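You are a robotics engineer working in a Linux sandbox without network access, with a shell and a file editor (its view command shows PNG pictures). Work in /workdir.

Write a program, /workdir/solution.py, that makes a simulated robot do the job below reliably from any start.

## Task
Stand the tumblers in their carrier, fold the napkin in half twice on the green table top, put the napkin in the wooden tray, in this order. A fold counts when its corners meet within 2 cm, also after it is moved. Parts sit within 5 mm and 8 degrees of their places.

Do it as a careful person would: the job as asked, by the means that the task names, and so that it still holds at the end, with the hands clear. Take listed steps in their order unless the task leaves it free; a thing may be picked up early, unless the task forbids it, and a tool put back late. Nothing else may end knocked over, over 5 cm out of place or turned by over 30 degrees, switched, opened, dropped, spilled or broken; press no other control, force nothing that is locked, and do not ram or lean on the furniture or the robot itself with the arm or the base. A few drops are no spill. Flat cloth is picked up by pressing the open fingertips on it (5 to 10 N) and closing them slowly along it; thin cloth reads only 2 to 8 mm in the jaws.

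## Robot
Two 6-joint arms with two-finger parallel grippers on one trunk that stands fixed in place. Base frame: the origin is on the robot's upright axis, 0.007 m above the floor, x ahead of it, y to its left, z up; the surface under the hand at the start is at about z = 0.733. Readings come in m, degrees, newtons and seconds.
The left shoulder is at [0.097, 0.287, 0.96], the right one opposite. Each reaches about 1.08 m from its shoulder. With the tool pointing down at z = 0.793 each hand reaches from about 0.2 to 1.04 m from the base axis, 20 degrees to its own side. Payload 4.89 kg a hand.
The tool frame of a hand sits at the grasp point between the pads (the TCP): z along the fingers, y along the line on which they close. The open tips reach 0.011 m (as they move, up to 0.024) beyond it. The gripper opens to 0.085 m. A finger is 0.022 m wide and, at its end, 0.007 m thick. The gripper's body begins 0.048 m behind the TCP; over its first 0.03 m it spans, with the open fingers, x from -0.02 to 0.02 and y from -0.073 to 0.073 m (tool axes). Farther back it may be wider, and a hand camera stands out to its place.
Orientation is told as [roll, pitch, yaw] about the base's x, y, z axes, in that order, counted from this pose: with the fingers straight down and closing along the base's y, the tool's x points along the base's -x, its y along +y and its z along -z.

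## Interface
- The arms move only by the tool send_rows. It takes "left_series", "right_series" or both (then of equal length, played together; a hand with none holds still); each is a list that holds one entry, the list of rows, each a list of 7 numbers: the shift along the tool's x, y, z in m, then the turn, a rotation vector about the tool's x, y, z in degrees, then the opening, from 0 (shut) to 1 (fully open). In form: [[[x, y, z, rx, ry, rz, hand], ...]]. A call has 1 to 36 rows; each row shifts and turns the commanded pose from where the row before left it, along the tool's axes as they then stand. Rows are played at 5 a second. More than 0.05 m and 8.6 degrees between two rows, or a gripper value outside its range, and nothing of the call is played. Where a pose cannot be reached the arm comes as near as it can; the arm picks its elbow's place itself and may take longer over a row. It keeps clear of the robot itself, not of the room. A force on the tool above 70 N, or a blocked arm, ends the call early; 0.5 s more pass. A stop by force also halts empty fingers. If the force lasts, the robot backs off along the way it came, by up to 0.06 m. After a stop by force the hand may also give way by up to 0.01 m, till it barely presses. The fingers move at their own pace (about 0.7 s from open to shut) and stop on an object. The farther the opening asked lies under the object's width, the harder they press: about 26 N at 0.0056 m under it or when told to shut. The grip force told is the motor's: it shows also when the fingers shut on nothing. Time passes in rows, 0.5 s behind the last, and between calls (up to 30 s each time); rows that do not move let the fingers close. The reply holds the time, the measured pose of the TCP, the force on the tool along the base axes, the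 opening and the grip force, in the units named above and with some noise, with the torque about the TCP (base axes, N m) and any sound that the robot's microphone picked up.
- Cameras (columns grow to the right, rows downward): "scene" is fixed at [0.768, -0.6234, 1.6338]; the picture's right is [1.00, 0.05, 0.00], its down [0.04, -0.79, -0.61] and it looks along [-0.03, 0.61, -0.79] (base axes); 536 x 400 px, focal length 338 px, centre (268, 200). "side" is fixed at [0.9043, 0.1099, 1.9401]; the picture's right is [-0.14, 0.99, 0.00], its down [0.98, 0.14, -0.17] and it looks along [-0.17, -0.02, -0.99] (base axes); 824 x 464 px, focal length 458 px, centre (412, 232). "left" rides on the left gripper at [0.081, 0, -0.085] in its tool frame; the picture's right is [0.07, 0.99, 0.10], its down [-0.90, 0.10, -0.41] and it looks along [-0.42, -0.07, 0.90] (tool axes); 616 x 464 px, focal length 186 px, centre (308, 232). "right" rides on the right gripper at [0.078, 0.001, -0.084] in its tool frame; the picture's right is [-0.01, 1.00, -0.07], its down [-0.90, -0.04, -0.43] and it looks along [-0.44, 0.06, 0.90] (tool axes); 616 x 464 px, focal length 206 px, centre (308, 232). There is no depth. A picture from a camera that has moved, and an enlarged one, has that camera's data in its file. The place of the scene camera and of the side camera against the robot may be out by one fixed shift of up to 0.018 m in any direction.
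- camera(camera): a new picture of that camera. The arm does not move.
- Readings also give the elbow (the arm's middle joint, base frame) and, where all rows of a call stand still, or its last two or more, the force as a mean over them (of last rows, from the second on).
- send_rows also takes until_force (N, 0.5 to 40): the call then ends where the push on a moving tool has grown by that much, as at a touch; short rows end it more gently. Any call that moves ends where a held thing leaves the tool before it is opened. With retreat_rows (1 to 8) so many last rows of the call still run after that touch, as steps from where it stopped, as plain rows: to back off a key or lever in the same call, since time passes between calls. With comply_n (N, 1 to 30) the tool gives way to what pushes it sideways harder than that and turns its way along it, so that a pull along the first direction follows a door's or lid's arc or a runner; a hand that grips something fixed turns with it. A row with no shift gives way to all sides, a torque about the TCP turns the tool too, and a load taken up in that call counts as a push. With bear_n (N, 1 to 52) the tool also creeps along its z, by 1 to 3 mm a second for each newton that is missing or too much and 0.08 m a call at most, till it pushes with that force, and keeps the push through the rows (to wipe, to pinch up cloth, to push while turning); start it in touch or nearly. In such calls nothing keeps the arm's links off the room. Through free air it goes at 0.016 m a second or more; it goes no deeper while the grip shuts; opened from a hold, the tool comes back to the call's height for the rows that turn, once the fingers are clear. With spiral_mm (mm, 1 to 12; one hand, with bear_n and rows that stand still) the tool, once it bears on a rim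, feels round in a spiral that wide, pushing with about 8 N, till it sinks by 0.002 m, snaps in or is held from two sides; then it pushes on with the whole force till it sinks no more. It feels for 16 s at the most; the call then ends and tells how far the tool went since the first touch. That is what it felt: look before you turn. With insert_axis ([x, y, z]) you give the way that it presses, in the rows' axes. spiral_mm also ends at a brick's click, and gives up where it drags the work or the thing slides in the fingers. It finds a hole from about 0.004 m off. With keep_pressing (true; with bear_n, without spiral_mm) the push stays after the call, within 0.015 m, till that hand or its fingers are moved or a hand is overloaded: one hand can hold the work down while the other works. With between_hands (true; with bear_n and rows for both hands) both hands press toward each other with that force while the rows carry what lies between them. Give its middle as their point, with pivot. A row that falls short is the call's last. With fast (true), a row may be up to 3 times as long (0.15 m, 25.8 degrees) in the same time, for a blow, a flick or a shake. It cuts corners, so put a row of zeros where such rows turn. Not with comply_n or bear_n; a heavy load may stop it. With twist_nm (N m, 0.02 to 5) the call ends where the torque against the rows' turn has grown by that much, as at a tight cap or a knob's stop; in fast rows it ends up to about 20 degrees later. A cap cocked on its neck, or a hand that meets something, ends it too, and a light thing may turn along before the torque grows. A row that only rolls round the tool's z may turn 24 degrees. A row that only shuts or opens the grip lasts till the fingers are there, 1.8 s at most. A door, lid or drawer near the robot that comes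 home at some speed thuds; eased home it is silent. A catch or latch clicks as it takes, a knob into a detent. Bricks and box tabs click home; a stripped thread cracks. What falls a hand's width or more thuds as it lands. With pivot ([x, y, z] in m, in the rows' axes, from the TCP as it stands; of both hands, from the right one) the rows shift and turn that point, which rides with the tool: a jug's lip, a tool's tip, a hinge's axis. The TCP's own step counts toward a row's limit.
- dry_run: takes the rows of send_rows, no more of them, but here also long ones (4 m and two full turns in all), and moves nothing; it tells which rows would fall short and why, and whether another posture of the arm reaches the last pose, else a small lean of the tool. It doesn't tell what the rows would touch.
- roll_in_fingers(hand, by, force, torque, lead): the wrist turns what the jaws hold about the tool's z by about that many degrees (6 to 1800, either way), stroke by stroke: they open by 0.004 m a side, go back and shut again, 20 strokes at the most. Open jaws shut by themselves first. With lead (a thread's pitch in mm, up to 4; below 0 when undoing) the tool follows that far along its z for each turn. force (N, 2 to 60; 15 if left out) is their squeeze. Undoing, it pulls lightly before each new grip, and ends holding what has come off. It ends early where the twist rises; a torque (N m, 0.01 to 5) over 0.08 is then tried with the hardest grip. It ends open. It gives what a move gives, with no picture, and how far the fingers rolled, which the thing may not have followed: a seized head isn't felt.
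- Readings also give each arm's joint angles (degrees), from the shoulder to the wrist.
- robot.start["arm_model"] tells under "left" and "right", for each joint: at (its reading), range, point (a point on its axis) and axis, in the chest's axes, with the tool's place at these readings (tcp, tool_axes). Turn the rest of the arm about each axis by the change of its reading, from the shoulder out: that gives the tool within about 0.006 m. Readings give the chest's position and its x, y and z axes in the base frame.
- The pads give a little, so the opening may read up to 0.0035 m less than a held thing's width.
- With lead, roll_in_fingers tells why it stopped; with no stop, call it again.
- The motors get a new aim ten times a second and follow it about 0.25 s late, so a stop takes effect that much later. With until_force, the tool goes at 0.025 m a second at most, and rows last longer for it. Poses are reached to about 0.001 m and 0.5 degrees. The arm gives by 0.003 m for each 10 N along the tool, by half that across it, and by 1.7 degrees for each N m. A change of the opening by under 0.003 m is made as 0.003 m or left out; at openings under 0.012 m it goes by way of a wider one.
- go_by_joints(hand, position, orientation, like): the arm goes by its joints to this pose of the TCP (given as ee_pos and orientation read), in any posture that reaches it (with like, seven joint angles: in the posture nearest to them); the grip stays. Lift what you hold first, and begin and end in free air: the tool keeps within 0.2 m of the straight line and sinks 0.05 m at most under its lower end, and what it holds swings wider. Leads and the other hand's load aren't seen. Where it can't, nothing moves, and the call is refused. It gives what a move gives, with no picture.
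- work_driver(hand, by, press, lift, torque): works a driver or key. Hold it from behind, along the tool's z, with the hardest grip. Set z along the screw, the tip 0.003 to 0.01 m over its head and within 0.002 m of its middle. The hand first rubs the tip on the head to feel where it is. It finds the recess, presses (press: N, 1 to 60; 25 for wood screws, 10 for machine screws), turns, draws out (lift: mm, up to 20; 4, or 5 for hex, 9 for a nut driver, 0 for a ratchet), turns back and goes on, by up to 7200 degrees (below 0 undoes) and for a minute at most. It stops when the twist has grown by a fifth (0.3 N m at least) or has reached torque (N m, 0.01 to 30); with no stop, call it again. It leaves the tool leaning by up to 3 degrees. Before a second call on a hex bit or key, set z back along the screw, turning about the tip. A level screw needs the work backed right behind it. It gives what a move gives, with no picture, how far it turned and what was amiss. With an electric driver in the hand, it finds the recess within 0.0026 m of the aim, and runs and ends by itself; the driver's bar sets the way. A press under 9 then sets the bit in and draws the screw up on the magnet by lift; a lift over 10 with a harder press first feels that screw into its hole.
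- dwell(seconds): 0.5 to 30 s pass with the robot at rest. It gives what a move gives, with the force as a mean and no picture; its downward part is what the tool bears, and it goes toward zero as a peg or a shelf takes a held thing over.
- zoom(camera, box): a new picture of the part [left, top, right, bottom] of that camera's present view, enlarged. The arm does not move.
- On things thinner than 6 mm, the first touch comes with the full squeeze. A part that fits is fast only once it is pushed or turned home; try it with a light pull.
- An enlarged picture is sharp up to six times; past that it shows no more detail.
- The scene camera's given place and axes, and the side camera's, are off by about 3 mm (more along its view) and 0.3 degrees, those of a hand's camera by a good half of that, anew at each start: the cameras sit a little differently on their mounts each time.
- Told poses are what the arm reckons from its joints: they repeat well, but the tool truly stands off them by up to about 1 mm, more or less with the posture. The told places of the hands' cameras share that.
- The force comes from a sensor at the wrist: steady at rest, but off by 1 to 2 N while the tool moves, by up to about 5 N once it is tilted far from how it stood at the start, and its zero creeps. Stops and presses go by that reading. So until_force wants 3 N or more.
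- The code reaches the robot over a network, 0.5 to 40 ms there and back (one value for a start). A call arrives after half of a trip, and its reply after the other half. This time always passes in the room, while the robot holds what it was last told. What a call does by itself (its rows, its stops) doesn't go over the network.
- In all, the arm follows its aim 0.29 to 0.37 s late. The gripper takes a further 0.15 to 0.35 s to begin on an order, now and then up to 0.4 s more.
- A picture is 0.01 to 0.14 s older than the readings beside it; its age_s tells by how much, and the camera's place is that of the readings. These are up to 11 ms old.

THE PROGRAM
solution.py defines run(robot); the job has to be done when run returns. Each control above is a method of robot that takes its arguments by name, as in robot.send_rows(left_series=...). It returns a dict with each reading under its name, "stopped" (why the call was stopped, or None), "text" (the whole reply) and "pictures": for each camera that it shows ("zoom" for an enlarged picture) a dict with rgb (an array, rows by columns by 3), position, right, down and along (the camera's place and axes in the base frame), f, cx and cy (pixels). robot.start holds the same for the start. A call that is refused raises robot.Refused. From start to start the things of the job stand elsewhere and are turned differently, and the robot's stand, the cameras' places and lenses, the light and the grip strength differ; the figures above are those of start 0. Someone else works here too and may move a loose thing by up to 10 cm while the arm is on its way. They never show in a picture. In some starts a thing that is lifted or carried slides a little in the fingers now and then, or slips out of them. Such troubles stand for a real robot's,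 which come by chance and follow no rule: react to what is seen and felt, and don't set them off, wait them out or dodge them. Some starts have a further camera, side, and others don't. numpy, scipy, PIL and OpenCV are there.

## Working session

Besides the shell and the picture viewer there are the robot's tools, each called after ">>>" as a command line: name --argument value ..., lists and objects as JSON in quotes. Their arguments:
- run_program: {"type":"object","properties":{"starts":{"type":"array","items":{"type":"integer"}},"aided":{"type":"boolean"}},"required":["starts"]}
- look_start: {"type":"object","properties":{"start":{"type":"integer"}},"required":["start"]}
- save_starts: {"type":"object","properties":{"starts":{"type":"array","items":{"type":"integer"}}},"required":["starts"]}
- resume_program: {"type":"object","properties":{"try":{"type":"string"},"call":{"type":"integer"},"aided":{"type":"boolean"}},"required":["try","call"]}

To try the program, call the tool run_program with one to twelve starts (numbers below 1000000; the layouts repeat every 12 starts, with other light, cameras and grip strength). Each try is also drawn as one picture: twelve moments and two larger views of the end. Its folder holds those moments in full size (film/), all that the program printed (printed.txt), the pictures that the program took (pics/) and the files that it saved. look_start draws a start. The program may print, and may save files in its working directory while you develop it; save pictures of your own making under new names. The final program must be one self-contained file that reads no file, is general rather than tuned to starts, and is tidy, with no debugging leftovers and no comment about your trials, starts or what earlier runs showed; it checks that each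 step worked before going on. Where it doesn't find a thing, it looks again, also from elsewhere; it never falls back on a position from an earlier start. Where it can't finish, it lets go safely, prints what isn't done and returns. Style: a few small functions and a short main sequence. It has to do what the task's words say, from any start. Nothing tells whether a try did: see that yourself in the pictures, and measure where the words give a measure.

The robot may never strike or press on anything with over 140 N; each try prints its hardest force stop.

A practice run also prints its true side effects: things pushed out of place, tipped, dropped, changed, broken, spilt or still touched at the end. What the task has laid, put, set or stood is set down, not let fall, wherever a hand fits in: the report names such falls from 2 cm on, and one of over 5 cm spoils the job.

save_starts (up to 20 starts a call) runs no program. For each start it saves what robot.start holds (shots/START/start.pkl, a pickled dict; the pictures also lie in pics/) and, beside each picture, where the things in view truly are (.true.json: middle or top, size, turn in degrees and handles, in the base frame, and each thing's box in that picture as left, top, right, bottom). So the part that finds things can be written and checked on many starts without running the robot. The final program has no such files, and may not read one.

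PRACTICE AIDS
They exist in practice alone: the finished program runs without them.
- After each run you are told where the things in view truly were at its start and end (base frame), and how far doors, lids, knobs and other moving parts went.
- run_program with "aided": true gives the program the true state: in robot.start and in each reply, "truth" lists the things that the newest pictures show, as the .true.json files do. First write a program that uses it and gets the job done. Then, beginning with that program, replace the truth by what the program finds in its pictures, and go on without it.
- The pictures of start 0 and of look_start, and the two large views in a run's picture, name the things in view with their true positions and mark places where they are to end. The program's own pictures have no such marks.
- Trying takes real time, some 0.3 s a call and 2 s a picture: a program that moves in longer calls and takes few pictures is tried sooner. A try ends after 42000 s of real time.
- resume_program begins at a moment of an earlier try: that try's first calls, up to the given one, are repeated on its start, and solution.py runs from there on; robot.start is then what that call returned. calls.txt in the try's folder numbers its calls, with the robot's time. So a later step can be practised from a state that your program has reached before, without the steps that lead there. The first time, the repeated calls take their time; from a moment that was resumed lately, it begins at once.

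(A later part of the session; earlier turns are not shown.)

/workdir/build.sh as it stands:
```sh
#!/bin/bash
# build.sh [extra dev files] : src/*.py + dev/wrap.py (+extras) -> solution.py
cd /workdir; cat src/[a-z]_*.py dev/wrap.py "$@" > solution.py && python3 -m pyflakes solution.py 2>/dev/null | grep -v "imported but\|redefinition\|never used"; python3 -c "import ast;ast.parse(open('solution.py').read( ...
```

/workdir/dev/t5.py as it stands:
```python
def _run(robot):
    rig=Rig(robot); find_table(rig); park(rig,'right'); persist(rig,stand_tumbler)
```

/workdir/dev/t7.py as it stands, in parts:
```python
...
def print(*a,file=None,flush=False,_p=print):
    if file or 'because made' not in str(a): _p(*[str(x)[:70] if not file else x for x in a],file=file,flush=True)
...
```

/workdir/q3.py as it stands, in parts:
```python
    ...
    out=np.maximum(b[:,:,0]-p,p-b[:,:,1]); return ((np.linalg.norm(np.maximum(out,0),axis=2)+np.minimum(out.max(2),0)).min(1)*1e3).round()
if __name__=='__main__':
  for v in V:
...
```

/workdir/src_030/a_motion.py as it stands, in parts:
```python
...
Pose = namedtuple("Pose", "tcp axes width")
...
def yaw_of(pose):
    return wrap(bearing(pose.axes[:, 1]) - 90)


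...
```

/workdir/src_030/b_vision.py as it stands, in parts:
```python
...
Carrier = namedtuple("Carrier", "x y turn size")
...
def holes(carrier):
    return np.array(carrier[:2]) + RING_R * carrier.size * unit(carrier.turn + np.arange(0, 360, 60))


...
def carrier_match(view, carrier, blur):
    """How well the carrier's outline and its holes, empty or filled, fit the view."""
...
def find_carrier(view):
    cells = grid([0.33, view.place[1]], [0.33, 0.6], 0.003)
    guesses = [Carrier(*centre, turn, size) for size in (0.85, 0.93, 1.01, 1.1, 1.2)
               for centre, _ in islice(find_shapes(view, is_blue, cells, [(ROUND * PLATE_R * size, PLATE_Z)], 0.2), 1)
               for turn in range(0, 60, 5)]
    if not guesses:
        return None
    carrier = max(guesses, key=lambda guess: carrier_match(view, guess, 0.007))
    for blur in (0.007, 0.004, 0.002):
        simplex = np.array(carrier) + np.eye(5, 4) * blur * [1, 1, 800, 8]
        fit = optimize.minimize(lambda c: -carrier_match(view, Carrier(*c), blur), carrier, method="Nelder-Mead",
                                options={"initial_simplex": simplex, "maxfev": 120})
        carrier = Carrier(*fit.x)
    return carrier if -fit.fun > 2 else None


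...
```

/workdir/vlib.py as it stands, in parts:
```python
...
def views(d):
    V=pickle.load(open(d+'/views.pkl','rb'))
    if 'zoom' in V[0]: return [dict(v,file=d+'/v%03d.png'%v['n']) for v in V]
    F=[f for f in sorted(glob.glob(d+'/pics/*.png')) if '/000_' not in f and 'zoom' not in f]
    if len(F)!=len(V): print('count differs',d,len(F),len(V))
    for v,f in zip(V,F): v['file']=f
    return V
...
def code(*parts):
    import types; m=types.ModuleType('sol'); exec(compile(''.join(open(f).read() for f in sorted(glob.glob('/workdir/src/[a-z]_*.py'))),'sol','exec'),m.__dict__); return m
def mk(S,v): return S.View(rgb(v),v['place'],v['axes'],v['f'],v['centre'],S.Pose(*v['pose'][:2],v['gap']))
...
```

View /workdir/v/a.png

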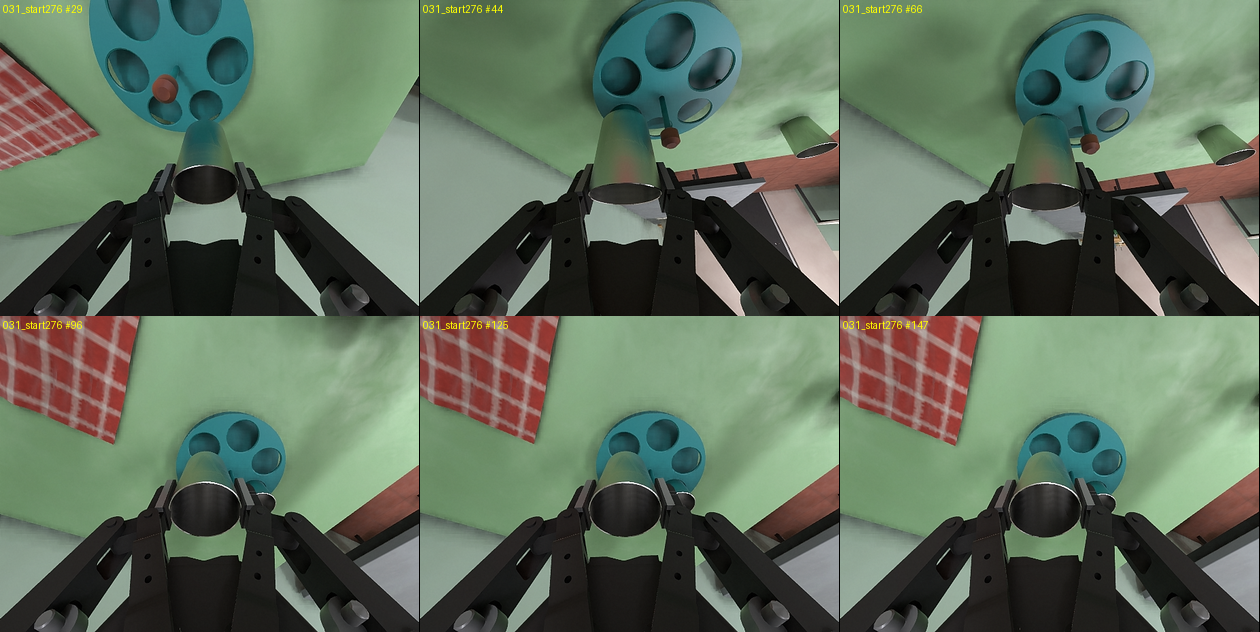

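```bash
cd /workdir && diff src_026/d_tumblers.py src/d_tumblers.py | head -150; cat dev/t5.py; sed -i 's/persist(rig,stand_tumbler)/persist(rig,stand_tumbler,[])/' dev/t5.py; cat dev/t5.py; cat vlib.py
```

```text
4a5
> FILLING_REACH = 0.925  # from the shoulder to the farthest carrier that the hand can fill
44c45,46
<                 options.append((min(room, 0.01) + 0.3 * hold[1] - 1.2e-4 * abs(hold[0]) - 1e-5 * abs(yaw), yaw, hold))
---
>                 ease = 0.3 * hold[1] - 1.2e-4 * abs(hold[0]) - 1e-5 * abs(yaw)
>                 options.append((min(3 * room, room, 0.01) + ease, yaw, hold))
57c59
<             options.append((merit - 0.02 * np.linalg.norm(spot - tea.carrier[:2]), *spot))
---
>             options.append((merit - 0.02 * np.linalg.norm(spot - tumbler.place), *spot))
66c68
<         raise Trouble("the tumbler is not between the fingers")
---
>         raise Trouble("the fingers shut on nothing")
75c77
< def lift(rig, by):
---
> def lift(rig, by=LOW):
99c101
<         return beside > 0.02 and clearance(pose, points) > 0.01
---
>         return beside > 0.024 and clearance(pose, points) > 0.01
102c104
<     return low[1:] + way[max(len(low) - 1, 0):]
---
>     return low[1:] if len(low) == len(way) else low[1:] + way[max(len(low) - 1, 0):]
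105c107,112
< def lower(rig, pose, start=0.055):
---
> def bring_over(rig, tea, tumbler, pose):
>     way = way_round(rig, tea.carrier, pose)
>     carry(rig, kept_low(way, rig.pose(HAND).tcp[2], tea.carrier.size, obstacles(tea, tumbler.place)))
> 
> 
> def lower(rig, pose):
108c115
<     carry(rig, [shifted(pose, UP * start)], 0.02)
---
>     carry(rig, [shifted(pose, UP * min(rig.pose(HAND).tcp[2] - pose.tcp[2], 0.055))], 0.02)
121,122c128
<     tumblers = find_tumblers(rig.look(HAND), size, grid(place, 0.06, 0.001))
<     seen = near([tumbler.place for tumbler in tumblers if not tumbler.tilt], place, 0.014)
---
>     seen = near(find_rims(rig.look(HAND), size, grid(place, 0.06, 0.001)), place, 0.014)
129c135
<     lift(rig, LOW)
---
>     lift(rig)
132,135c138,140
< def seat_tumbler(rig, carrier, hole, yaw, hold, points):
<     pose = by_rim(at(hole, SEAT_Z), carrier.size, yaw, hold, 0.007)
<     carry(rig, kept_low(way_round(rig, carrier, pose), rig.pose(HAND).tcp[2], carrier.size, points))
<     if carrier_moved(rig.look(HAND), carrier):
---
> def seat_tumbler(rig, tea, tumbler, pose):
>     bring_over(rig, tea, tumbler, pose)
>     if carrier_moved(rig.look(HAND), tea.carrier):
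142a148,151
>     rig.rise([HAND], LIFT + RIM_Z)
>     view = rig.look(HAND)
>     if carrier_moved(view, tea.carrier):
>         tea = tea._replace(carrier=find_carrier(view) or tea.carrier)
144c153
<     carry(rig, way_round(rig, tea.carrier, pose))
---
>     bring_over(rig, tea, tumbler, pose)
159c168
<         if picks[i][0] > 0:
---
>         if picks[i][0] > -0.01:
166c175,176
<         return next(iter(find_tumblers(view, size, grid(place, 0.07, 0.001))), None)
---
>         tumblers = find_tumblers(view, size, grid(place, 0.07, 0.001))
>         return min(tumblers, key=lambda tumbler: np.linalg.norm(tumbler.place - place), default=None)
171c181
< def right_tumbler(rig, tea, tumbler):
---
> def right_tumbler(rig, tea, fallen):
173,174c183,184
<     k, spot = tea.carrier.size, bare_spot(rig, tea, tumbler)
<     tumbler = see_tumbler(rig, tumbler.place, k)
---
>     k, spot = tea.carrier.size, bare_spot(rig, tea, fallen)
>     tumbler = see_tumbler(rig, fallen.place, k)
182c192
<     lift(rig, LIFT)
---
>     lift(rig)
184c194
<     carry(rig, way_round(rig, tea.carrier, pose))
---
>     bring_over(rig, tea, fallen, pose)
191,192c201,222
<         rig.rise([HAND], 0.075)
<         lower(rig, by_waist(spot, k, not lying, attitude(0, after)), 0.035)
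---
>         lift(rig, 0.045)
>         lower(rig, by_waist(spot, k, not lying, attitude(0, after)))
>     release(rig, pose.width)
> 
> 
> def nearer_place(rig, tea):
>     """The place within reach to which the carrier has the shortest free way."""
>     shoulder, centre = rig.shoulder(HAND)[:2], np.array(tea.carrier[:2])
>     places = shoulder + (FILLING_REACH - 0.035) * unit(bearing(centre - shoulder) + np.arange(-6, 7))
>     tint = tea.view.sample(circle(np.linspace([centre], places, 4), 1.1 * PLATE_R * tea.carrier.size, 0))
>     free = (is_green(tint) | is_blue(tint)).mean((0, 2))
>     return places[np.argmax(free - 0.1 * np.linalg.norm(places - centre, axis=1))]
> 
> 
> def slide_carrier(rig, carrier, place):
>     """Take the carrier by its knob and slide it to the place."""
>     above = at(carrier[:2], KNOB_Z * carrier.size + 0.08)
>     pose = first_in_reach(rig, [{HAND: Pose(above, attitude(0, lean), 0.05)} for lean in range(0, 36, 5)])[HAND]
>     rig.travel(HAND, pose, shifted(pose, UP * -0.045))
>     rig.go({HAND: shifted(pose, UP * -0.09)}, until_force=6)
>     shut_on(rig, 0.018)
>     rig.go({HAND: shifted(rig.pose(HAND), at(place - carrier[:2], 0))}, until_force=15)
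196,198c226,229
< def stand_tumbler(rig):
<     """Bring one more tumbler toward its place; true once all stand in the carrier."""
<     tea = seek(rig, HAND, find_tea_set, [0.24, 0.36], 0.58, "tea set")
---
> def stand_tumbler(rig, tried):
>     """Bring one more tumbler, from a least tried place, toward its hole; true once all stand in the carrier."""
>     tea = seek(rig, HAND, find_tea_set, [0.24, 0.36], 0.58, "whole tea set")
>     NOTE("tea", tea.carrier, len(tea.free), [t for t in tea.loose if t.tilt])
201,203c232,239
<     upright = [tumbler for tumbler in tea.loose if not tumbler.tilt]
<     if not upright:
<         return right_tumbler(rig, tea, tea.loose[0])
---
>     if not near([tea.carrier[:2]], rig.shoulder(HAND)[:2], FILLING_REACH):
>         return slide_carrier(rig, tea.carrier, nearer_place(rig, tea))
>     misses = [len(near(tried, tumbler.place, 0.01)) for tumbler in tea.loose]
>     loose = [tumbler for tumbler, count in zip(tea.loose, misses) if count == min(misses)]
>     upright = [tumbler for tumbler in loose if not tumbler.tilt]
>     if not upright or min(misses) % 3 == 2:
>         tried.append(loose[0].place)
>         return right_tumbler(rig, tea, loose[0])
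204a241
>     tried.append(tumbler.place)
207c244
<         seat_tumbler(rig, tea.carrier, hole, hole_yaw, hold, obstacles(tea, tumbler.place))
---
>         seat_tumbler(rig, tea, tumbler, by_rim(at(hole, SEAT_Z), tea.carrier.size, hole_yaw, hold, 0.007))

def _run(robot):
    rig=Rig(robot); find_table(rig); park(rig,'right'); persist(rig,stand_tumbler)

def _run(robot):
    rig=Rig(robot); find_table(rig); park(rig,'right'); persist(rig,stand_tumbler,[])
import numpy as np, cv2, json, glob, pickle
np.set_printoptions(precision=4,suppress=True,linewidth=200)
def load(f):
    f=f.replace('.png','').replace('.json','')
    d=json.load(open(f+'.json')); d={k:(np.array(v) if isinstance(v,list) else v) for k,v in d.items()}
    d['rgb']=cv2.imread(f+'.png')[:,:,::-1].copy(); return d
def proj(pic,P):
    d=np.asarray(P,float)-pic['position']; z=d@pic['along']
    return np.stack([pic['cx']+pic['f']*(d@pic['right'])/z-0.5,pic['cy']+pic['f']*(d@pic['down'])/z-0.5],-1)
def rect(pic,c,z,half,res):
    n=int(2*half/res); a=(np.arange(n)-n/2+.5)*res
    X,Y=np.meshgrid(c[0]+a,c[1]+a,indexing='ij')
    uv=proj(pic,np.stack([X,Y,np.full_like(X,z)],-1)).astype(np.float32)
    return cv2.remap(pic['rgb'],uv[...,0],uv[...,1],cv2.INTER_CUBIC)
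def truth(s):
    out={}
    for f in sorted(glob.glob('shots/%d/pics/*.true.json'%s)):
        for t in json.load(open(f))['things']:
            k=(t['name'],tuple(t.get('centre',t.get('top'))))
            out[k]=t
    return list(out.values())
def named(T,n): return [t for t in T if t['name']==n]
def views(d):
    V=pickle.load(open(d+'/views.pkl','rb'))
    if 'zoom' in V[0]: return [dict(v,file=d+'/v%03d.png'%v['n']) for v in V]
    F=[f for f in sorted(glob.glob(d+'/pics/*.png')) if '/000_' not in f and 'zoom' not in f]
    if len(F)!=len(V): print('count differs',d,len(F),len(V))
    for v,f in zip(V,F): v['file']=f
    return V
def rgb(v): return cv2.imread(v['file'])[:,:,::-1].copy()
def code(*parts):
    import types; m=types.ModuleType('sol'); exec(compile(''.join(open(f).read() for f in sorted(glob.glob('/workdir/src/[a-z]_*.py'))),'sol','exec'),m.__dict__); return m
def mk(S,v): return S.View(rgb(v),v['place'],v['axes'],v['f'],v['centre'],S.Pose(*v['pose'][:2],v['gap']))
def shotview(S,s,h):
    d=pickle.load(open('/workdir/shots/%d/start.pkl'%s,'rb')); T=truth(s); tb=named(T,'green table top')[0]
    class R: start=d; camera=staticmethod(lambda camera:d)
    rig=S.Rig(R); rig.axes=S.spin('z',tb['yaw']+90); rig.origin=tb['top']-rig.axes[:,0]*0.36
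    return rig,rig.look(h),T,d['pictures'][h]['rgb']
```

```bash
cd /workdir && ./build.sh dev/t5.py
```

```text
(no output)
```

>>> run_program --starts '[269,271,276,281,282]' --aided true

```text
start 269: the program ran to its end; ended at 230 s after 142 calls; force stops 0; side effects: none; picture: runs/032_start269/film.png
truly, at the start (base frame, m): tumbler carrier middle [0.938, 0.168, 0.794], turned -67.0 degrees; steel tea tumbler middle [0.669, 0.13, 0.772], turned 163.0 degrees; steel tea tumbler middle [0.694, 0.471, 0.772], turned 13.0 degrees; steel tea tumbler middle [0.697, 0.291, 0.772], turned -92.0 degrees; steel tea tumbler middle [0.91, 0.381, 0.772], turned -127.0 degrees; steel tea tumbler middle [0.766, 0.174, 0.772], turned -95.0 degrees; steel tea tumbler middle [0.814, 0.369, 0.772], turned -83.0 degrees; napkin middle [0.791, -0.124, 0.741], its own corners [[0.645, 0.073, 0.739], [0.604, -0.278, 0.739], [0.959, -0.312, 0.746], [0.845, 0.016, 0.742]], 86% lying open; green table top top [0.92, -0.137, 0.738], turned -97.0 degrees; tea tray top [0.837, -0.527, 0.743], turned -74.0 degrees
truly, at the end (base frame, m): tumbler carrier middle [0.937, 0.173, 0.794], turned -68.0 degrees; steel tea tumbler middle [0.96, 0.116, 0.776], turned -149.0 degrees; steel tea tumbler middle [0.875, 0.182, 0.776], turned 80.0 degrees; steel tea tumbler middle [0.914, 0.231, 0.776], turned -105.0 degrees; steel tea tumbler middle [0.975, 0.22, 0.776], turned 178.0 degrees; steel tea tumbler middle [0.999, 0.164, 0.776], turned -119.0 degrees; steel tea tumbler middle [0.898, 0.125, 0.776], turned -72.0 degrees; napkin middle [0.791, -0.124, 0.741], its own corners [[0.645, 0.073, 0.739], [0.604, -0.278, 0.739], [0.959, -0.312, 0.746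], [0.845, 0.016, 0.742]], 86% lying open; green table top top [0.92, -0.137, 0.738], turned -97.0 degrees; tea tray top [0.837, -0.527, 0.743], turned -74.0 degrees; wooden tray middle [0.837, -0.527, 0.749], turned -74.0 degrees
Looking again, because the tumbler did not go into its hole.
Looking again, because the tumbler is no longer where it was.

start 271: the program ran to its end; ended at 174 s after 113 calls; force stops 0; side effects: none; picture: runs/032_start271/film.png
truly, at the start (base frame, m): tumbler carrier middle [0.942, 0.331, 0.792], turned 148.0 degrees; steel tea tumbler middle [0.672, 0.128, 0.768], turned -131.0 degrees; steel tea tumbler middle [0.719, 0.492, 0.768], turned 36.0 degrees; steel tea tumbler middle [0.669, 0.22, 0.768], turned -150.0 degrees; steel tea tumbler middle [0.791, 0.148, 0.768], turned -135.0 degrees; steel tea tumbler middle [0.737, 0.361, 0.768], turned 99.0 degrees; steel tea tumbler middle [0.926, 0.158, 0.768], turned 81.0 degrees; napkin middle [0.855, -0.132, 0.732], its own corners [[0.686, 0.052, 0.732], [0.668, -0.299, 0.732], [1.025, -0.317, 0.732], [1.042, 0.036, 0.732]], 99% lying open; green table top top [0.953, -0.121, 0.731], turned -93.0 degrees; tea tray top [0.878, -0.514, 0.736], turned -53.0 degrees; wooden tray middle [0.878, -0.514, 0.743], turned -53.0 degrees
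truly, at the end (base frame, m): tumbler carrier middle [0.945, 0.333, 0.792], turned 147.0 degrees; steel tea tumbler middle [0.889, 0.371, 0.772], turned -47.0 degrees; steel tea tumbler middle [0.949, 0.401, 0.772], turned 0.0 degrees; steel tea tumbler middle [0.886, 0.303, 0.772], turned -133.0 degrees; steel tea tumbler middle [0.942, 0.267, 0.772], turned -98.0 degrees; steel tea tumbler middle [1.005, 0.365, 0.772], turned 87.0 degrees; steel tea tumbler middle [1.002, 0.296, 0.772], turned 110.0 degrees; napkin middle [0.855, -0.132, 0.732], its own corners [[0.686, 0.052, 0.732], [0.668, -0.299, 0.732], [1.025, -0.317, 0.732], [1.042, 0.036, 0.732]], 99% lying open; green table top top [0.953, -0.121, 0.731], turned -93.0 degrees; tea tray top [0.878, -0.514, 0.736], turned -53.0 degrees

start 276: the program ran to its end; ended at 254 s after 164 calls; force stops 0; side effects: the hand isn't clear of tea tumbler4; picture: runs/032_start276/film.png
truly, at the start (base frame, m): tumbler carrier middle [0.947, 0.45, 0.79], turned -45.0 degrees; steel tea tumbler middle [0.661, 0.309, 0.767], turned -81.0 degrees; steel tea tumbler middle [0.639, 0.391, 0.767], turned -85.0 degrees; steel tea tumbler middle [0.693, 0.63, 0.767], turned -56.0 degrees; steel tea tumbler middle [0.759, 0.311, 0.767], turned -90.0 degrees; steel tea tumbler middle [0.645, 0.513, 0.767], turned -174.0 degrees; steel tea tumbler middle [0.777, 0.533, 0.767], turned -83.0 degrees; napkin middle [0.823, 0.071, 0.734], its own corners [[0.645, 0.248, 0.733], [0.644, -0.105, 0.733], [1.001, -0.106, 0.733], [1.002, 0.247, 0.733]], 100% lying open; green table top top [0.938, 0.091, 0.733], turned -90.0 degrees; tea tray top [0.808, -0.298, 0.738], turned -103.0 degrees; wooden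 tray middle [0.808, -0.298, 0.744], turned -103.0 degrees
truly, at the end (base frame, m): tumbler carrier middle [0.94, 0.448, 0.79], turned -44.0 degrees; steel tea tumbler middle [0.923, 0.387, 0.771], turned -39.0 degrees; steel tea tumbler middle [0.894, 0.492, 0.771], turned -86.0 degrees; steel tea tumbler middle [0.953, 0.576, 0.757], turned -108.0 degrees; steel tea tumbler middle [0.984, 0.403, 0.771], turned -71.0 degrees; steel tea tumbler middle [0.955, 0.509, 0.771], turned 127.0 degrees; steel tea tumbler middle [1.001, 0.465, 0.771], turned -95.0 degrees; napkin middle [0.823, 0.071, 0.734], its own corners [[0.645, 0.248, 0.733], [0.644, -0.105, 0.733], [1.001, -0.106, 0.733], [1.002, 0.247, 0.733]], 100% lying open; green table top top [0.938, 0.091, 0.733], turned -90.0 degrees; tea tray top [0.808, -0.298, 0.738], turned -103.0 degrees; wooden tray middle [0.808, -0.298, 0.744], turned -103.0 degrees
Looking again, because stopped in row 13 (left hand): the held thing left the tool; the commanded pose is now the measured one.
Looking again, because stopped in row 1 (left hand): the held thing left the tool; the commanded pose is now the measured one.
Looking again, because the fingers shut on nothing.
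Looking again, because the fingers shut on nothing.
Looking again, because the fingers shut on nothing.
ERR Trouble('the fingers shut on nothing')

start 281: the program ran to its end; ended at 228 s after 146 calls; force stops 0; side effects: none; picture: runs/032_start281/film.png
truly, at the start (base frame, m): tumbler carrier middle [0.938, 0.169, 0.794], turned -67.0 degrees; steel tea tumbler middle [0.669, 0.13, 0.772], turned 163.0 degrees; steel tea tumbler middle [0.693, 0.472, 0.772], turned 13.0 degrees; steel tea tumbler middle [0.697, 0.291, 0.772], turned -92.0 degrees; steel tea tumbler middle [0.91, 0.381, 0.772], turned -127.0 degrees; steel tea tumbler middle [0.766, 0.174, 0.772], turned -95.0 degrees; steel tea tumbler middle [0.814, 0.369, 0.772], turned -83.0 degrees; napkin middle [0.791, -0.124, 0.741], its own corners [[0.645, 0.073, 0.739], [0.604, -0.278, 0.739], [0.959, -0.311, 0.746], [0.845, 0.016, 0.742]], 86% lying open; green table top top [0.921, -0.137, 0.738], turned -97.0 degrees; tea tray top [0.837, -0.527, 0.743], turned -74.0 degrees
truly, at the end (base frame, m): tumbler carrier middle [0.939, 0.171, 0.794], turned -67.0 degrees; steel tea tumbler middle [0.903, 0.122, 0.776], turned -179.0 degrees; steel tea tumbler middle [0.915, 0.229, 0.776], turned 6.0 degrees; steel tea tumbler middle [0.879, 0.179, 0.776], turned -85.0 degrees; steel tea tumbler middle [0.964, 0.114, 0.776], turned -30.0 degrees; steel tea tumbler middle [1.001, 0.165, 0.776], turned -106.0 degrees; steel tea tumbler middle [0.977, 0.222, 0.776], turned -144.0 degrees; napkin middle [0.791, -0.124, 0.741], its own corners [[0.645, 0.073, 0.739], [0.604, -0.278, 0.739], [0.959, -0.311, 0.746], [0.845, 0.016, 0.742]], 86% lying open; green table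 top top [0.921, -0.137, 0.738], turned -97.0 degrees; tea tray top [0.837, -0.527, 0.743], turned -74.0 degrees; wooden tray middle [0.837, -0.527, 0.749], turned -74.0 degrees
Looking again, because the tumbler did not go into its hole.
Looking again, because the tumbler slipped from the fingers.

start 282: the program ran to its end; ended at 319 s after 190 calls; force stops 0; side effects: none; picture: runs/032_start282/film.png
truly, at the start (base frame, m): tumbler carrier middle [0.96, 0.389, 0.8], turned -152.0 degrees; steel tea tumbler middle [0.759, 0.203, 0.775], turned -69.0 degrees; steel tea tumbler middle [0.623, 0.185, 0.775], turned -136.0 degrees; steel tea tumbler middle [0.599, 0.406, 0.775], turned 142.0 degrees; steel tea tumbler middle [0.609, 0.304, 0.775], turned -80.0 degrees; steel tea tumbler middle [0.741, 0.301, 0.775], turned -28.0 degrees; steel tea tumbler middle [0.707, 0.477, 0.775], turned -39.0 degrees; napkin middle [0.836, -0.034, 0.737], its own corners [[0.642, 0.124, 0.737], [0.674, -0.226, 0.737], [1.03, -0.194, 0.737], [0.997, 0.157, 0.737]], 99% lying open; green table top top [0.935, -0.022, 0.736], turned -87.0 degrees; tea tray top [0.842, -0.39, 0.741], turned -90.0 degrees
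truly, at the end (base frame, m): tumbler carrier middle [0.952, 0.389, 0.8], turned -154.0 degrees; steel tea tumbler middle [1.01, 0.35, 0.779], turned 46.0 degrees; steel tea tumbler middle [0.892, 0.428, 0.779], turned -130.0 degrees; steel tea tumbler middle [0.956, 0.459, 0.779], turned 105.0 degrees; steel tea tumbler middle [0.946, 0.318, 0.779], turned -62.0 degrees; steel tea tumbler middle [0.887, 0.357, 0.779], turned -75.0 degrees; steel tea tumbler middle [1.015, 0.421, 0.779], turned -48.0 degrees; napkin middle [0.836, -0.034, 0.737], its own corners [[0.642, 0.124, 0.737], [0.674, -0.226, 0.737], [1.03, -0.194, 0.737], [0.997, 0.157, 0.737]], 99% lying open; green table top top [0.935, -0.022, 0.736], turned -87.0 degrees; tea tray top [0.842, -0.39, 0.741], turned -90.0 degrees; wooden tray middle [0.842, -0.39, 0.747], turned -90.0 degrees
Looking again, because stopped in row 6 (left hand): the held thing left the tool; the commanded pose is now the measured one.
Looking again, because the tumbler did not go into its hole.
Looking again, because the tumbler did not go into its hole.
```

```bash
cd /workdir && cat > q6.py <<'E'
from vlib import *
import re,sys
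S=code()
def P(l): return np.array(re.search(r' l \[([^\]]*)\]',l)[1].split(),float)
for d in sorted(glob.glob('runs/%s*'%sys.argv[1])):
    V={v['n']:v for v in views(d)}; L=open(d+'/log.txt').read().split('\n'); est=None
    for i,l in enumerate(L):
        if l.startswith('NOTE tea'): est=S.Carrier(*map(float,re.findall(r'=\(?(-?[\d.e-]+)',l)[:4]))
        m=re.match(r'#(\d+) LOOK.*pick_tumbler',l)
        if m:
            pv=V[int(m[1])]; sh=[x for x in L[i:i+6] if 'shut_on' in x]
            if sh: pick=P(sh[0]); T0=min(pv['truth']['steel tea tumbler'],key=lambda t:np.linalg.norm(t['centre'][:2]-pick[:2]))
        m=re.match(r'#(\d+) LOOK.*seat_tumbler',l)
        if m:
            v=V[int(m[1])]; tcp,ax=v['pose'][:2]; c=v['truth']['tumbler carrier'][0]
            t=min(v['truth']['steel tea tumbler'],key=lambda t:np.linalg.norm(t['centre']-tcp))
            k=c['size'][0]/0.2; H=S.holes(S.Carrier(*c['centre'][:2],c['yaw'],k)); h=min(H,key=lambda h:np.linalg.norm(h-t['centre'][:2]))
            he=min(S.holes(est),key=lambda x:np.linalg.norm(x-h))
            low=[x for x in L[i:i+4] if 'seat_tumbler/lower {' in x]
            bad='set_aside' in ' '.join(L[i:i+5])
            print(d[-3:],'#%3s'%m[1],'hole err',((he-h)*1e3).round(1),'held-hole',((t['centre'][:2]-h)*1e3).round(1),'|%.1f|'%(np.linalg.norm(t['centre'][:2]-h)*1e3),'tilt',t.get('tilt',0),'k %.3f/%.3f'%(est.size,k),'yaw %.0f'%S.yaw_of(S.Pose(tcp,ax,0)),'BAD' if bad else '',re.search(r'F\[[^\]]*\]',low[0])[0] if low else '')
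E
python3 q6.py 032; tail -42 runs/032_start276/log.txt | cut -c1-200 | head -30
```

```text
269 # 29 hole err [-2.1  2.5] held-hole [0.2 1.6] |1.6| tilt 0 k 0.943/0.940 yaw -24  F[0.8, 1.2, 2.4]
269 # 44 hole err [-2.1  1.9] held-hole [ 1.  -2.5] |2.6| tilt 0 k 0.942/0.940 yaw -60  F[0.4, 1.0, 2.1]
269 # 59 hole err [-3.   1.8] held-hole [-1.6  2.9] |3.3| tilt 0 k 0.940/0.940 yaw 48 BAD F[-0.7, 0.8, 0.4]
269 # 81 hole err [-3.5  1.9] held-hole [-1.8  4.9] |5.3| tilt 0 k 0.939/0.940 yaw 48  F[-0.6, 0.6, 1.3]
269 #103 hole err [-2.  2.] held-hole [1.2 0. ] |1.2| tilt 0 k 0.941/0.940 yaw -12  F[0.5, 0.1, 0.7]
269 #118 hole err [-2.7  1.7] held-hole [1.  2.7] |2.9| tilt 1 k 0.941/0.940 yaw 12  F[0.5, -0.6, 1.6]
269 #133 hole err [-1.9  3. ] held-hole [-1.8  3.2] |3.7| tilt 0 k 0.938/0.940 yaw 66  F[0.2, -0.8, 1.3]
271 # 29 hole err [2.2 0.9] held-hole [1.5 2.9] |3.3| tilt 0 k 1.036/1.025 yaw 120  F[-0.7, 0.3, 1.7]
271 # 44 hole err [1.4 2.3] held-hole [4.2 1.5] |4.4| tilt 0 k 1.037/1.025 yaw -12  F[-0.3, 0.8, 0.1]
271 # 59 hole err [0.6 0.5] held-hole [2.3 1.7] |2.9| tilt 1 k 1.037/1.025 yaw 36  F[0.4, 0.2, 0.6]
271 # 74 hole err [1.1 1.9] held-hole [1.5 2.5] |2.9| tilt 0 k 1.030/1.025 yaw -36  F[0.0, -0.6, 0.0]
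271 # 89 hole err [0.5 1.4] held-hole [1.7 0.9] |1.9| tilt 0 k 1.032/1.025 yaw -0  F[0.1, -0.1, 1.0]
271 #104 hole err [1.  1.8] held-hole [3.2 3.3] |4.6| tilt 1 k 1.033/1.025 yaw 84  F[-0.3, 0.0, 0.4]
276 # 29 hole err [-4.3 -0.2] held-hole [-4.2  0.6] |4.2| tilt 1 k 0.960/0.960 yaw -18  F[1.3, 0.4, 0.0]
276 # 44 hole err [-5.1 -1.3] held-hole [-5.6 -2. ] |5.9| tilt 0 k 0.956/0.960 yaw 72  F[1.3, 0.1, 0.7]
276 # 71 hole err [-4.  -1.1] held-hole [-3.4 -2.2] |4.0| tilt 1 k 0.959/0.960 yaw -54  F[1.1, 0.7, 0.8]
276 # 86 hole err [-5.1 -0.7] held-hole [-3.7  0.4] |3.7| tilt 1 k 0.955/0.960 yaw 30  F[1.1, 0.7, 1.3]
276 #101 hole err [-4.1 -0.5] held-hole [-2.2  0.2] |2.2| tilt 0 k 0.955/0.960 yaw 0  F[2.4, 0.3, 0.7]
281 # 29 hole err [2.3 0.3] held-hole [1.2 1.7] |2.1| tilt 1 k 0.948/0.940 yaw -12  F[-0.4, -0.5, 1.1]
281 # 44 hole err [2.1 1.9] held-hole [2.2 3.7] |4.4| tilt 1 k 0.949/0.940 yaw -60 BAD F[-0.6, -0.4, -0.4]
281 # 66 hole err [2.2 1.7] held-hole [0.5 1.5] |1.6| tilt 0 k 0.947/0.940 yaw -60  F[-0.3, -1.5, 1.1]
281 # 92 hole err [3.  0.8] held-hole [ 0.9 -0.8] |1.2| tilt 1 k 0.949/0.940 yaw 42  F[0.3, 0.3, 1.3]
281 #107 hole err [2.5 1.1] held-hole [1.3 0.7] |1.4| tilt 1 k 0.947/0.940 yaw 12  F[-0.4, -0.1, 0.8]
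281 #122 hole err [1.7 1.8] held-hole [-0.1  2.9] |2.9| tilt 0 k 0.947/0.940 yaw -12  F[-0.1, -0.5, 1.2]
281 #137 hole err [2.  1.3] held-hole [2.5 0.7] |2.6| tilt 0 k 0.945/0.940 yaw -0  F[-0.5, -0.9, 0.5]
282 # 29 hole err [-3.7 -0.8] held-hole [-1.  -0.4] |1.0| tilt 0 k 1.077/1.080 yaw -24  F[0.9, -0.5, 0.7]
282 # 56 hole err [-4.6 -0.5] held-hole [-6.3  3.1] |7.0| tilt 1 k 1.075/1.080 yaw 120 BAD F[1.7, -0.2, -0.3]
282 # 78 hole err [-4.9 -0.6] held-hole [-6.4  1.1] |6.5| tilt 0 k 1.074/1.080 yaw 120  F[0.4, -0.1, 0.6]
282 # 93 hole err [-4.8 -0.8] held-hole [-3. -4.] |5.0| tilt 1 k 1.071/1.080 yaw -42  F[0.1, -0.7, 1.7]
282 #108 hole err [-4.8  1.3] held-hole [-3.2  1.4] |3.5| tilt 0 k 1.064/1.080 yaw 30  F[0.5, -0.8, 1.4]
282 #123 hole err [-4.9 -0.2] held-hole [-2.9  0.3] |2.9| tilt 1 k 1.067/1.080 yaw -0  F[0.6, -0.6, -0.4]
282 #159 hole err [-5.2  0.3] held-hole [-3.6 -2.4] |4.4| tilt 1 k 1.068/1.080 yaw -90 BAD F[0.8, 0.1, -1.2]
282 #181 hole err [-3.2  0.1] held-hole [-2.  -1.6] |2.6| tilt 0 k 1.066/1.080 yaw -90  F[1.2, -0.8, -0.1]
#145 LOOK left persist stand_tumbler seek 
NOTE tea Carrier(x=(0.3546259139839191), y=(0.45065414685544797), turn=(16.026656824421647), size=(0.9580665577288767)) 1 [Tumbler(place=([0.37  , 0.5767]), tilt=86, mouth=340)]
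#146 t228.4 r2.6 see_tumbler/seek/travel  l [0.3863 0.5742 0.2366] F[0.8, 0.7, 0.2] w0.0848  
#147 LOOK left right_tumbler see_tumbler seek 
#148 LOOK left right_tumbler see_tumbler seek 
#149 t231.7 r2.0 stand_tumbler/right_tumbler/travel  l [0.374  0.5785 0.1141] F[1.1, 0.7, 0.4] w0.0748  
#150 t233.7 r1.8 persist/stand_tumbler/right_tumbler {'until_force': 5} l [0.3738 0.5789 0.0875] F[1.1, 0.2, 1.8] w0.0752 STOP stopped in row 1 (left hand): the force on the tool changed by as much as
#151 t234.5 r1.0 persist/stand_tumbler/right_tumbler  l [0.3739 0.5783 0.0954] F[1.0, 0.2, -0.3] w0.0748  
#152 t236.4 r1.2 right_tumbler/shut_on/grip  l [0.3738 0.5784 0.0953] F[0.6, 0.3, -0.1] w0.0248  
NOTE TROUBLE the fingers shut on nothing
#153 t237.4 r0.8 free_hands/park/rise  l [0.3539 0.5787 0.1795] F[1.0, 0.1, -0.1] w0.0248 r [-0.0748 -0.4197  0.2499] F[0.2, 0.4, 0.3] w0.0852  
#154 t240.3 r1.8 persist/free_hands/park  l [-0.0816  0.4198  0.2498] F[0.9, 0.4, 0.3] w0.0852 r [-0.0749 -0.4198  0.2499] F[-0.3, 0.3, 0.1] w0.0852  
#155 t242.9 r1.7 stand_tumbler/seek/travel  l [0.2049 0.3643 0.5013] F[0.8, 0.7, 0.0] w0.0852  
#156 LOOK left persist stand_tumbler seek 
#157 LOOK left persist stand_tumbler seek 
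NOTE tea Carrier(x=(0.3544763565221611), y=(0.45011696045440597), turn=(15.368968571413726), size=(0.9564211480575731)) 1 [Tumbler(place=([0.37  , 0.5761]), tilt=86, mouth=340)]
#158 t246.6 r2.2 see_tumbler/seek/travel  l [0.3859 0.5741 0.2357] F[1.3, 0.5, 0.4] w0.0852  
#159 LOOK left right_tumbler see_tumbler seek 
#160 LOOK left right_tumbler see_tumbler seek 
#161 t248.9 r1.3 stand_tumbler/right_tumbler/travel  l [0.3744 0.5793 0.1142] F[0.4, -0.2, 0.5] w0.0744  
#162 t250.9 r1.8 persist/stand_tumbler/right_tumbler {'until_force': 5} l [0.3742 0.5796 0.088 ] F[1.6, 0.3, 1.9] w0.0744 STOP stopped in row 1 (left hand): the force on the tool changed by as much as
#163 t251.7 r0.9 persist/stand_tumbler/right_tumbler  l [0.3742 0.5787 0.0959] F[0.9, 0.6, -0.1] w0.0744  
#164 t253.6 r1.3 right_tumbler/shut_on/grip  l [0.3741 0.5792 0.096 ] F[1.1, 0.0, 0.0] w0.0240  
Traceback (most recent call last):
  File "solution.py", line 1138, in run
    try: _run(Spy(robot))
         ~~~~^^^^^^^^^^^^
  File "solution.py", line 1143, in _run
    rig=Rig(robot); find_table(rig); park(rig,'right'); persist(rig,stand_tumbler,[])
                                                        ~~~~~~~^^^^^^^^^^^^^^^^^^^^^^
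```

```bash
cd /workdir && cat > q7.py <<'E'
from vlib import *
import re,sys,time
from multiprocessing import Pool
from scipy import optimize
S=code()
def fit(view,carrier,n,blurs):
    for blur in blurs:
        x0=np.array(carrier[:n]); simplex=x0+np.eye(n+1,n)*blur*[1,1,800,8][:n]
        f=optimize.minimize(lambda c:-S.carrier_match(view,S.Carrier(*c,*carrier[n:]),blur),x0,method='Nelder-Mead',options={'initial_simplex':simplex,'maxfev':120})
        carrier=S.Carrier(*f.x,*carrier[n:])
    return carrier,-f.fun
def one(d):
    out=[]
    try: V={v['n']:v for v in views(d)}
    except Exception: return out
    L=open(d+'/log.txt').read().split('\n'); est=None
    for i,l in enumerate(L):
        if l.startswith('NOTE tea'): est=S.Carrier(*map(float,re.findall(r'=\(?(-?[\d.e-]+)',l)[:4]))
        m=re.match(r'#(\d+) LOOK.*seat_tumbler',l)
        if m and est:
            v=V[int(m[1])]; tcp=v['pose'][0]
            if not v['truth']['tumbler carrier']: continue
            c=v['truth']['tumbler carrier'][0]
            T=S.Carrier(*c['centre'][:2],c['yaw'],c['size'][0]/0.2)
            if np.linalg.norm(np.subtract(T[:2],est[:2]))>0.012: continue
            h=min(S.holes(T),key=lambda h:np.linalg.norm(h-tcp[:2])); view=mk(S,v)
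            err=lambda c:min(S.holes(c)-h,key=np.linalg.norm)*1e3
            filled=sum(np.linalg.norm(t['centre'][:2]-c['centre'][:2])<0.08 and t['centre'][2]<0.06 for t in v['truth']['steel tea tumbler'])
            t=time.time(); a,fa=fit(view,est,2,(0.004,0.002)); t=time.time()-t
            b,fb=fit(view,est,4,(0.004,0.002)); e,fe=fit(view,est,2,(0.003,))
            out.append((d[-12:],v['n'],filled,err(est),err(a),err(b),err(e),fa,t))
    return out
if __name__=='__main__':
    D=[d for r in sys.argv[1:] for d in sorted(glob.glob('runs/%s*'%r))]
    R=sum(Pool(6).map(one,D),[]); pickle.dump(R,open('q7.pkl','wb')); print(len(R),'time',np.mean([r[-1] for r in R]))
    for name,f in (('survey',lambda r:r[3]),('xy',lambda r:r[4]),('all',lambda r:r[5]),('xy3',lambda r:r[6]),('mean',lambda r:(r[3]+r[4])/2),('meanall',lambda r:(r[3]+r[5])/2)):
        e=np.array([np.linalg.norm(f(r)) for r in R]); print(name,np.percentile(e,[50,90,97,100]).round(1),[np.mean([np.linalg.norm(f(r)) for r in R if r[2]==k]).round(1) for k in range(6)])
E
OMP_NUM_THREADS=1 python3 q7.py 027 028 029 032
```

```text
165 time 0.10383133888244629
survey [2.3 4.4 5.2 6.8] [np.float64(2.1), np.float64(2.6), np.float64(2.4), np.float64(2.5), np.float64(2.7), np.float64(2.6)]
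xy [1.3 2.4 2.9 3.7] [np.float64(1.5), np.float64(1.5), np.float64(1.1), np.float64(1.3), np.float64(1.6), np.float64(1.3)]
all [1.3 2.4 3.2 6.5] [np.float64(1.3), np.float64(1.5), np.float64(1.2), np.float64(1.4), np.float64(1.8), np.float64(1.2)]
xy3 [1.5 2.8 3.2 4.4] [np.float64(1.7), np.float64(1.6), np.float64(1.4), np.float64(1.2), np.float64(1.8), np.float64(1.3)]
mean [1.6 2.8 3.6 4.1] [np.float64(1.5), np.float64(1.6), np.float64(1.5), np.float64(1.8), np.float64(2.0), np.float64(1.8)]
meanall [1.6 3.  3.6 4.3] [np.float64(1.4), np.float64(1.6), np.float64(1.6), np.float64(1.8), np.float64(2.1), np.float64(1.7)]
```

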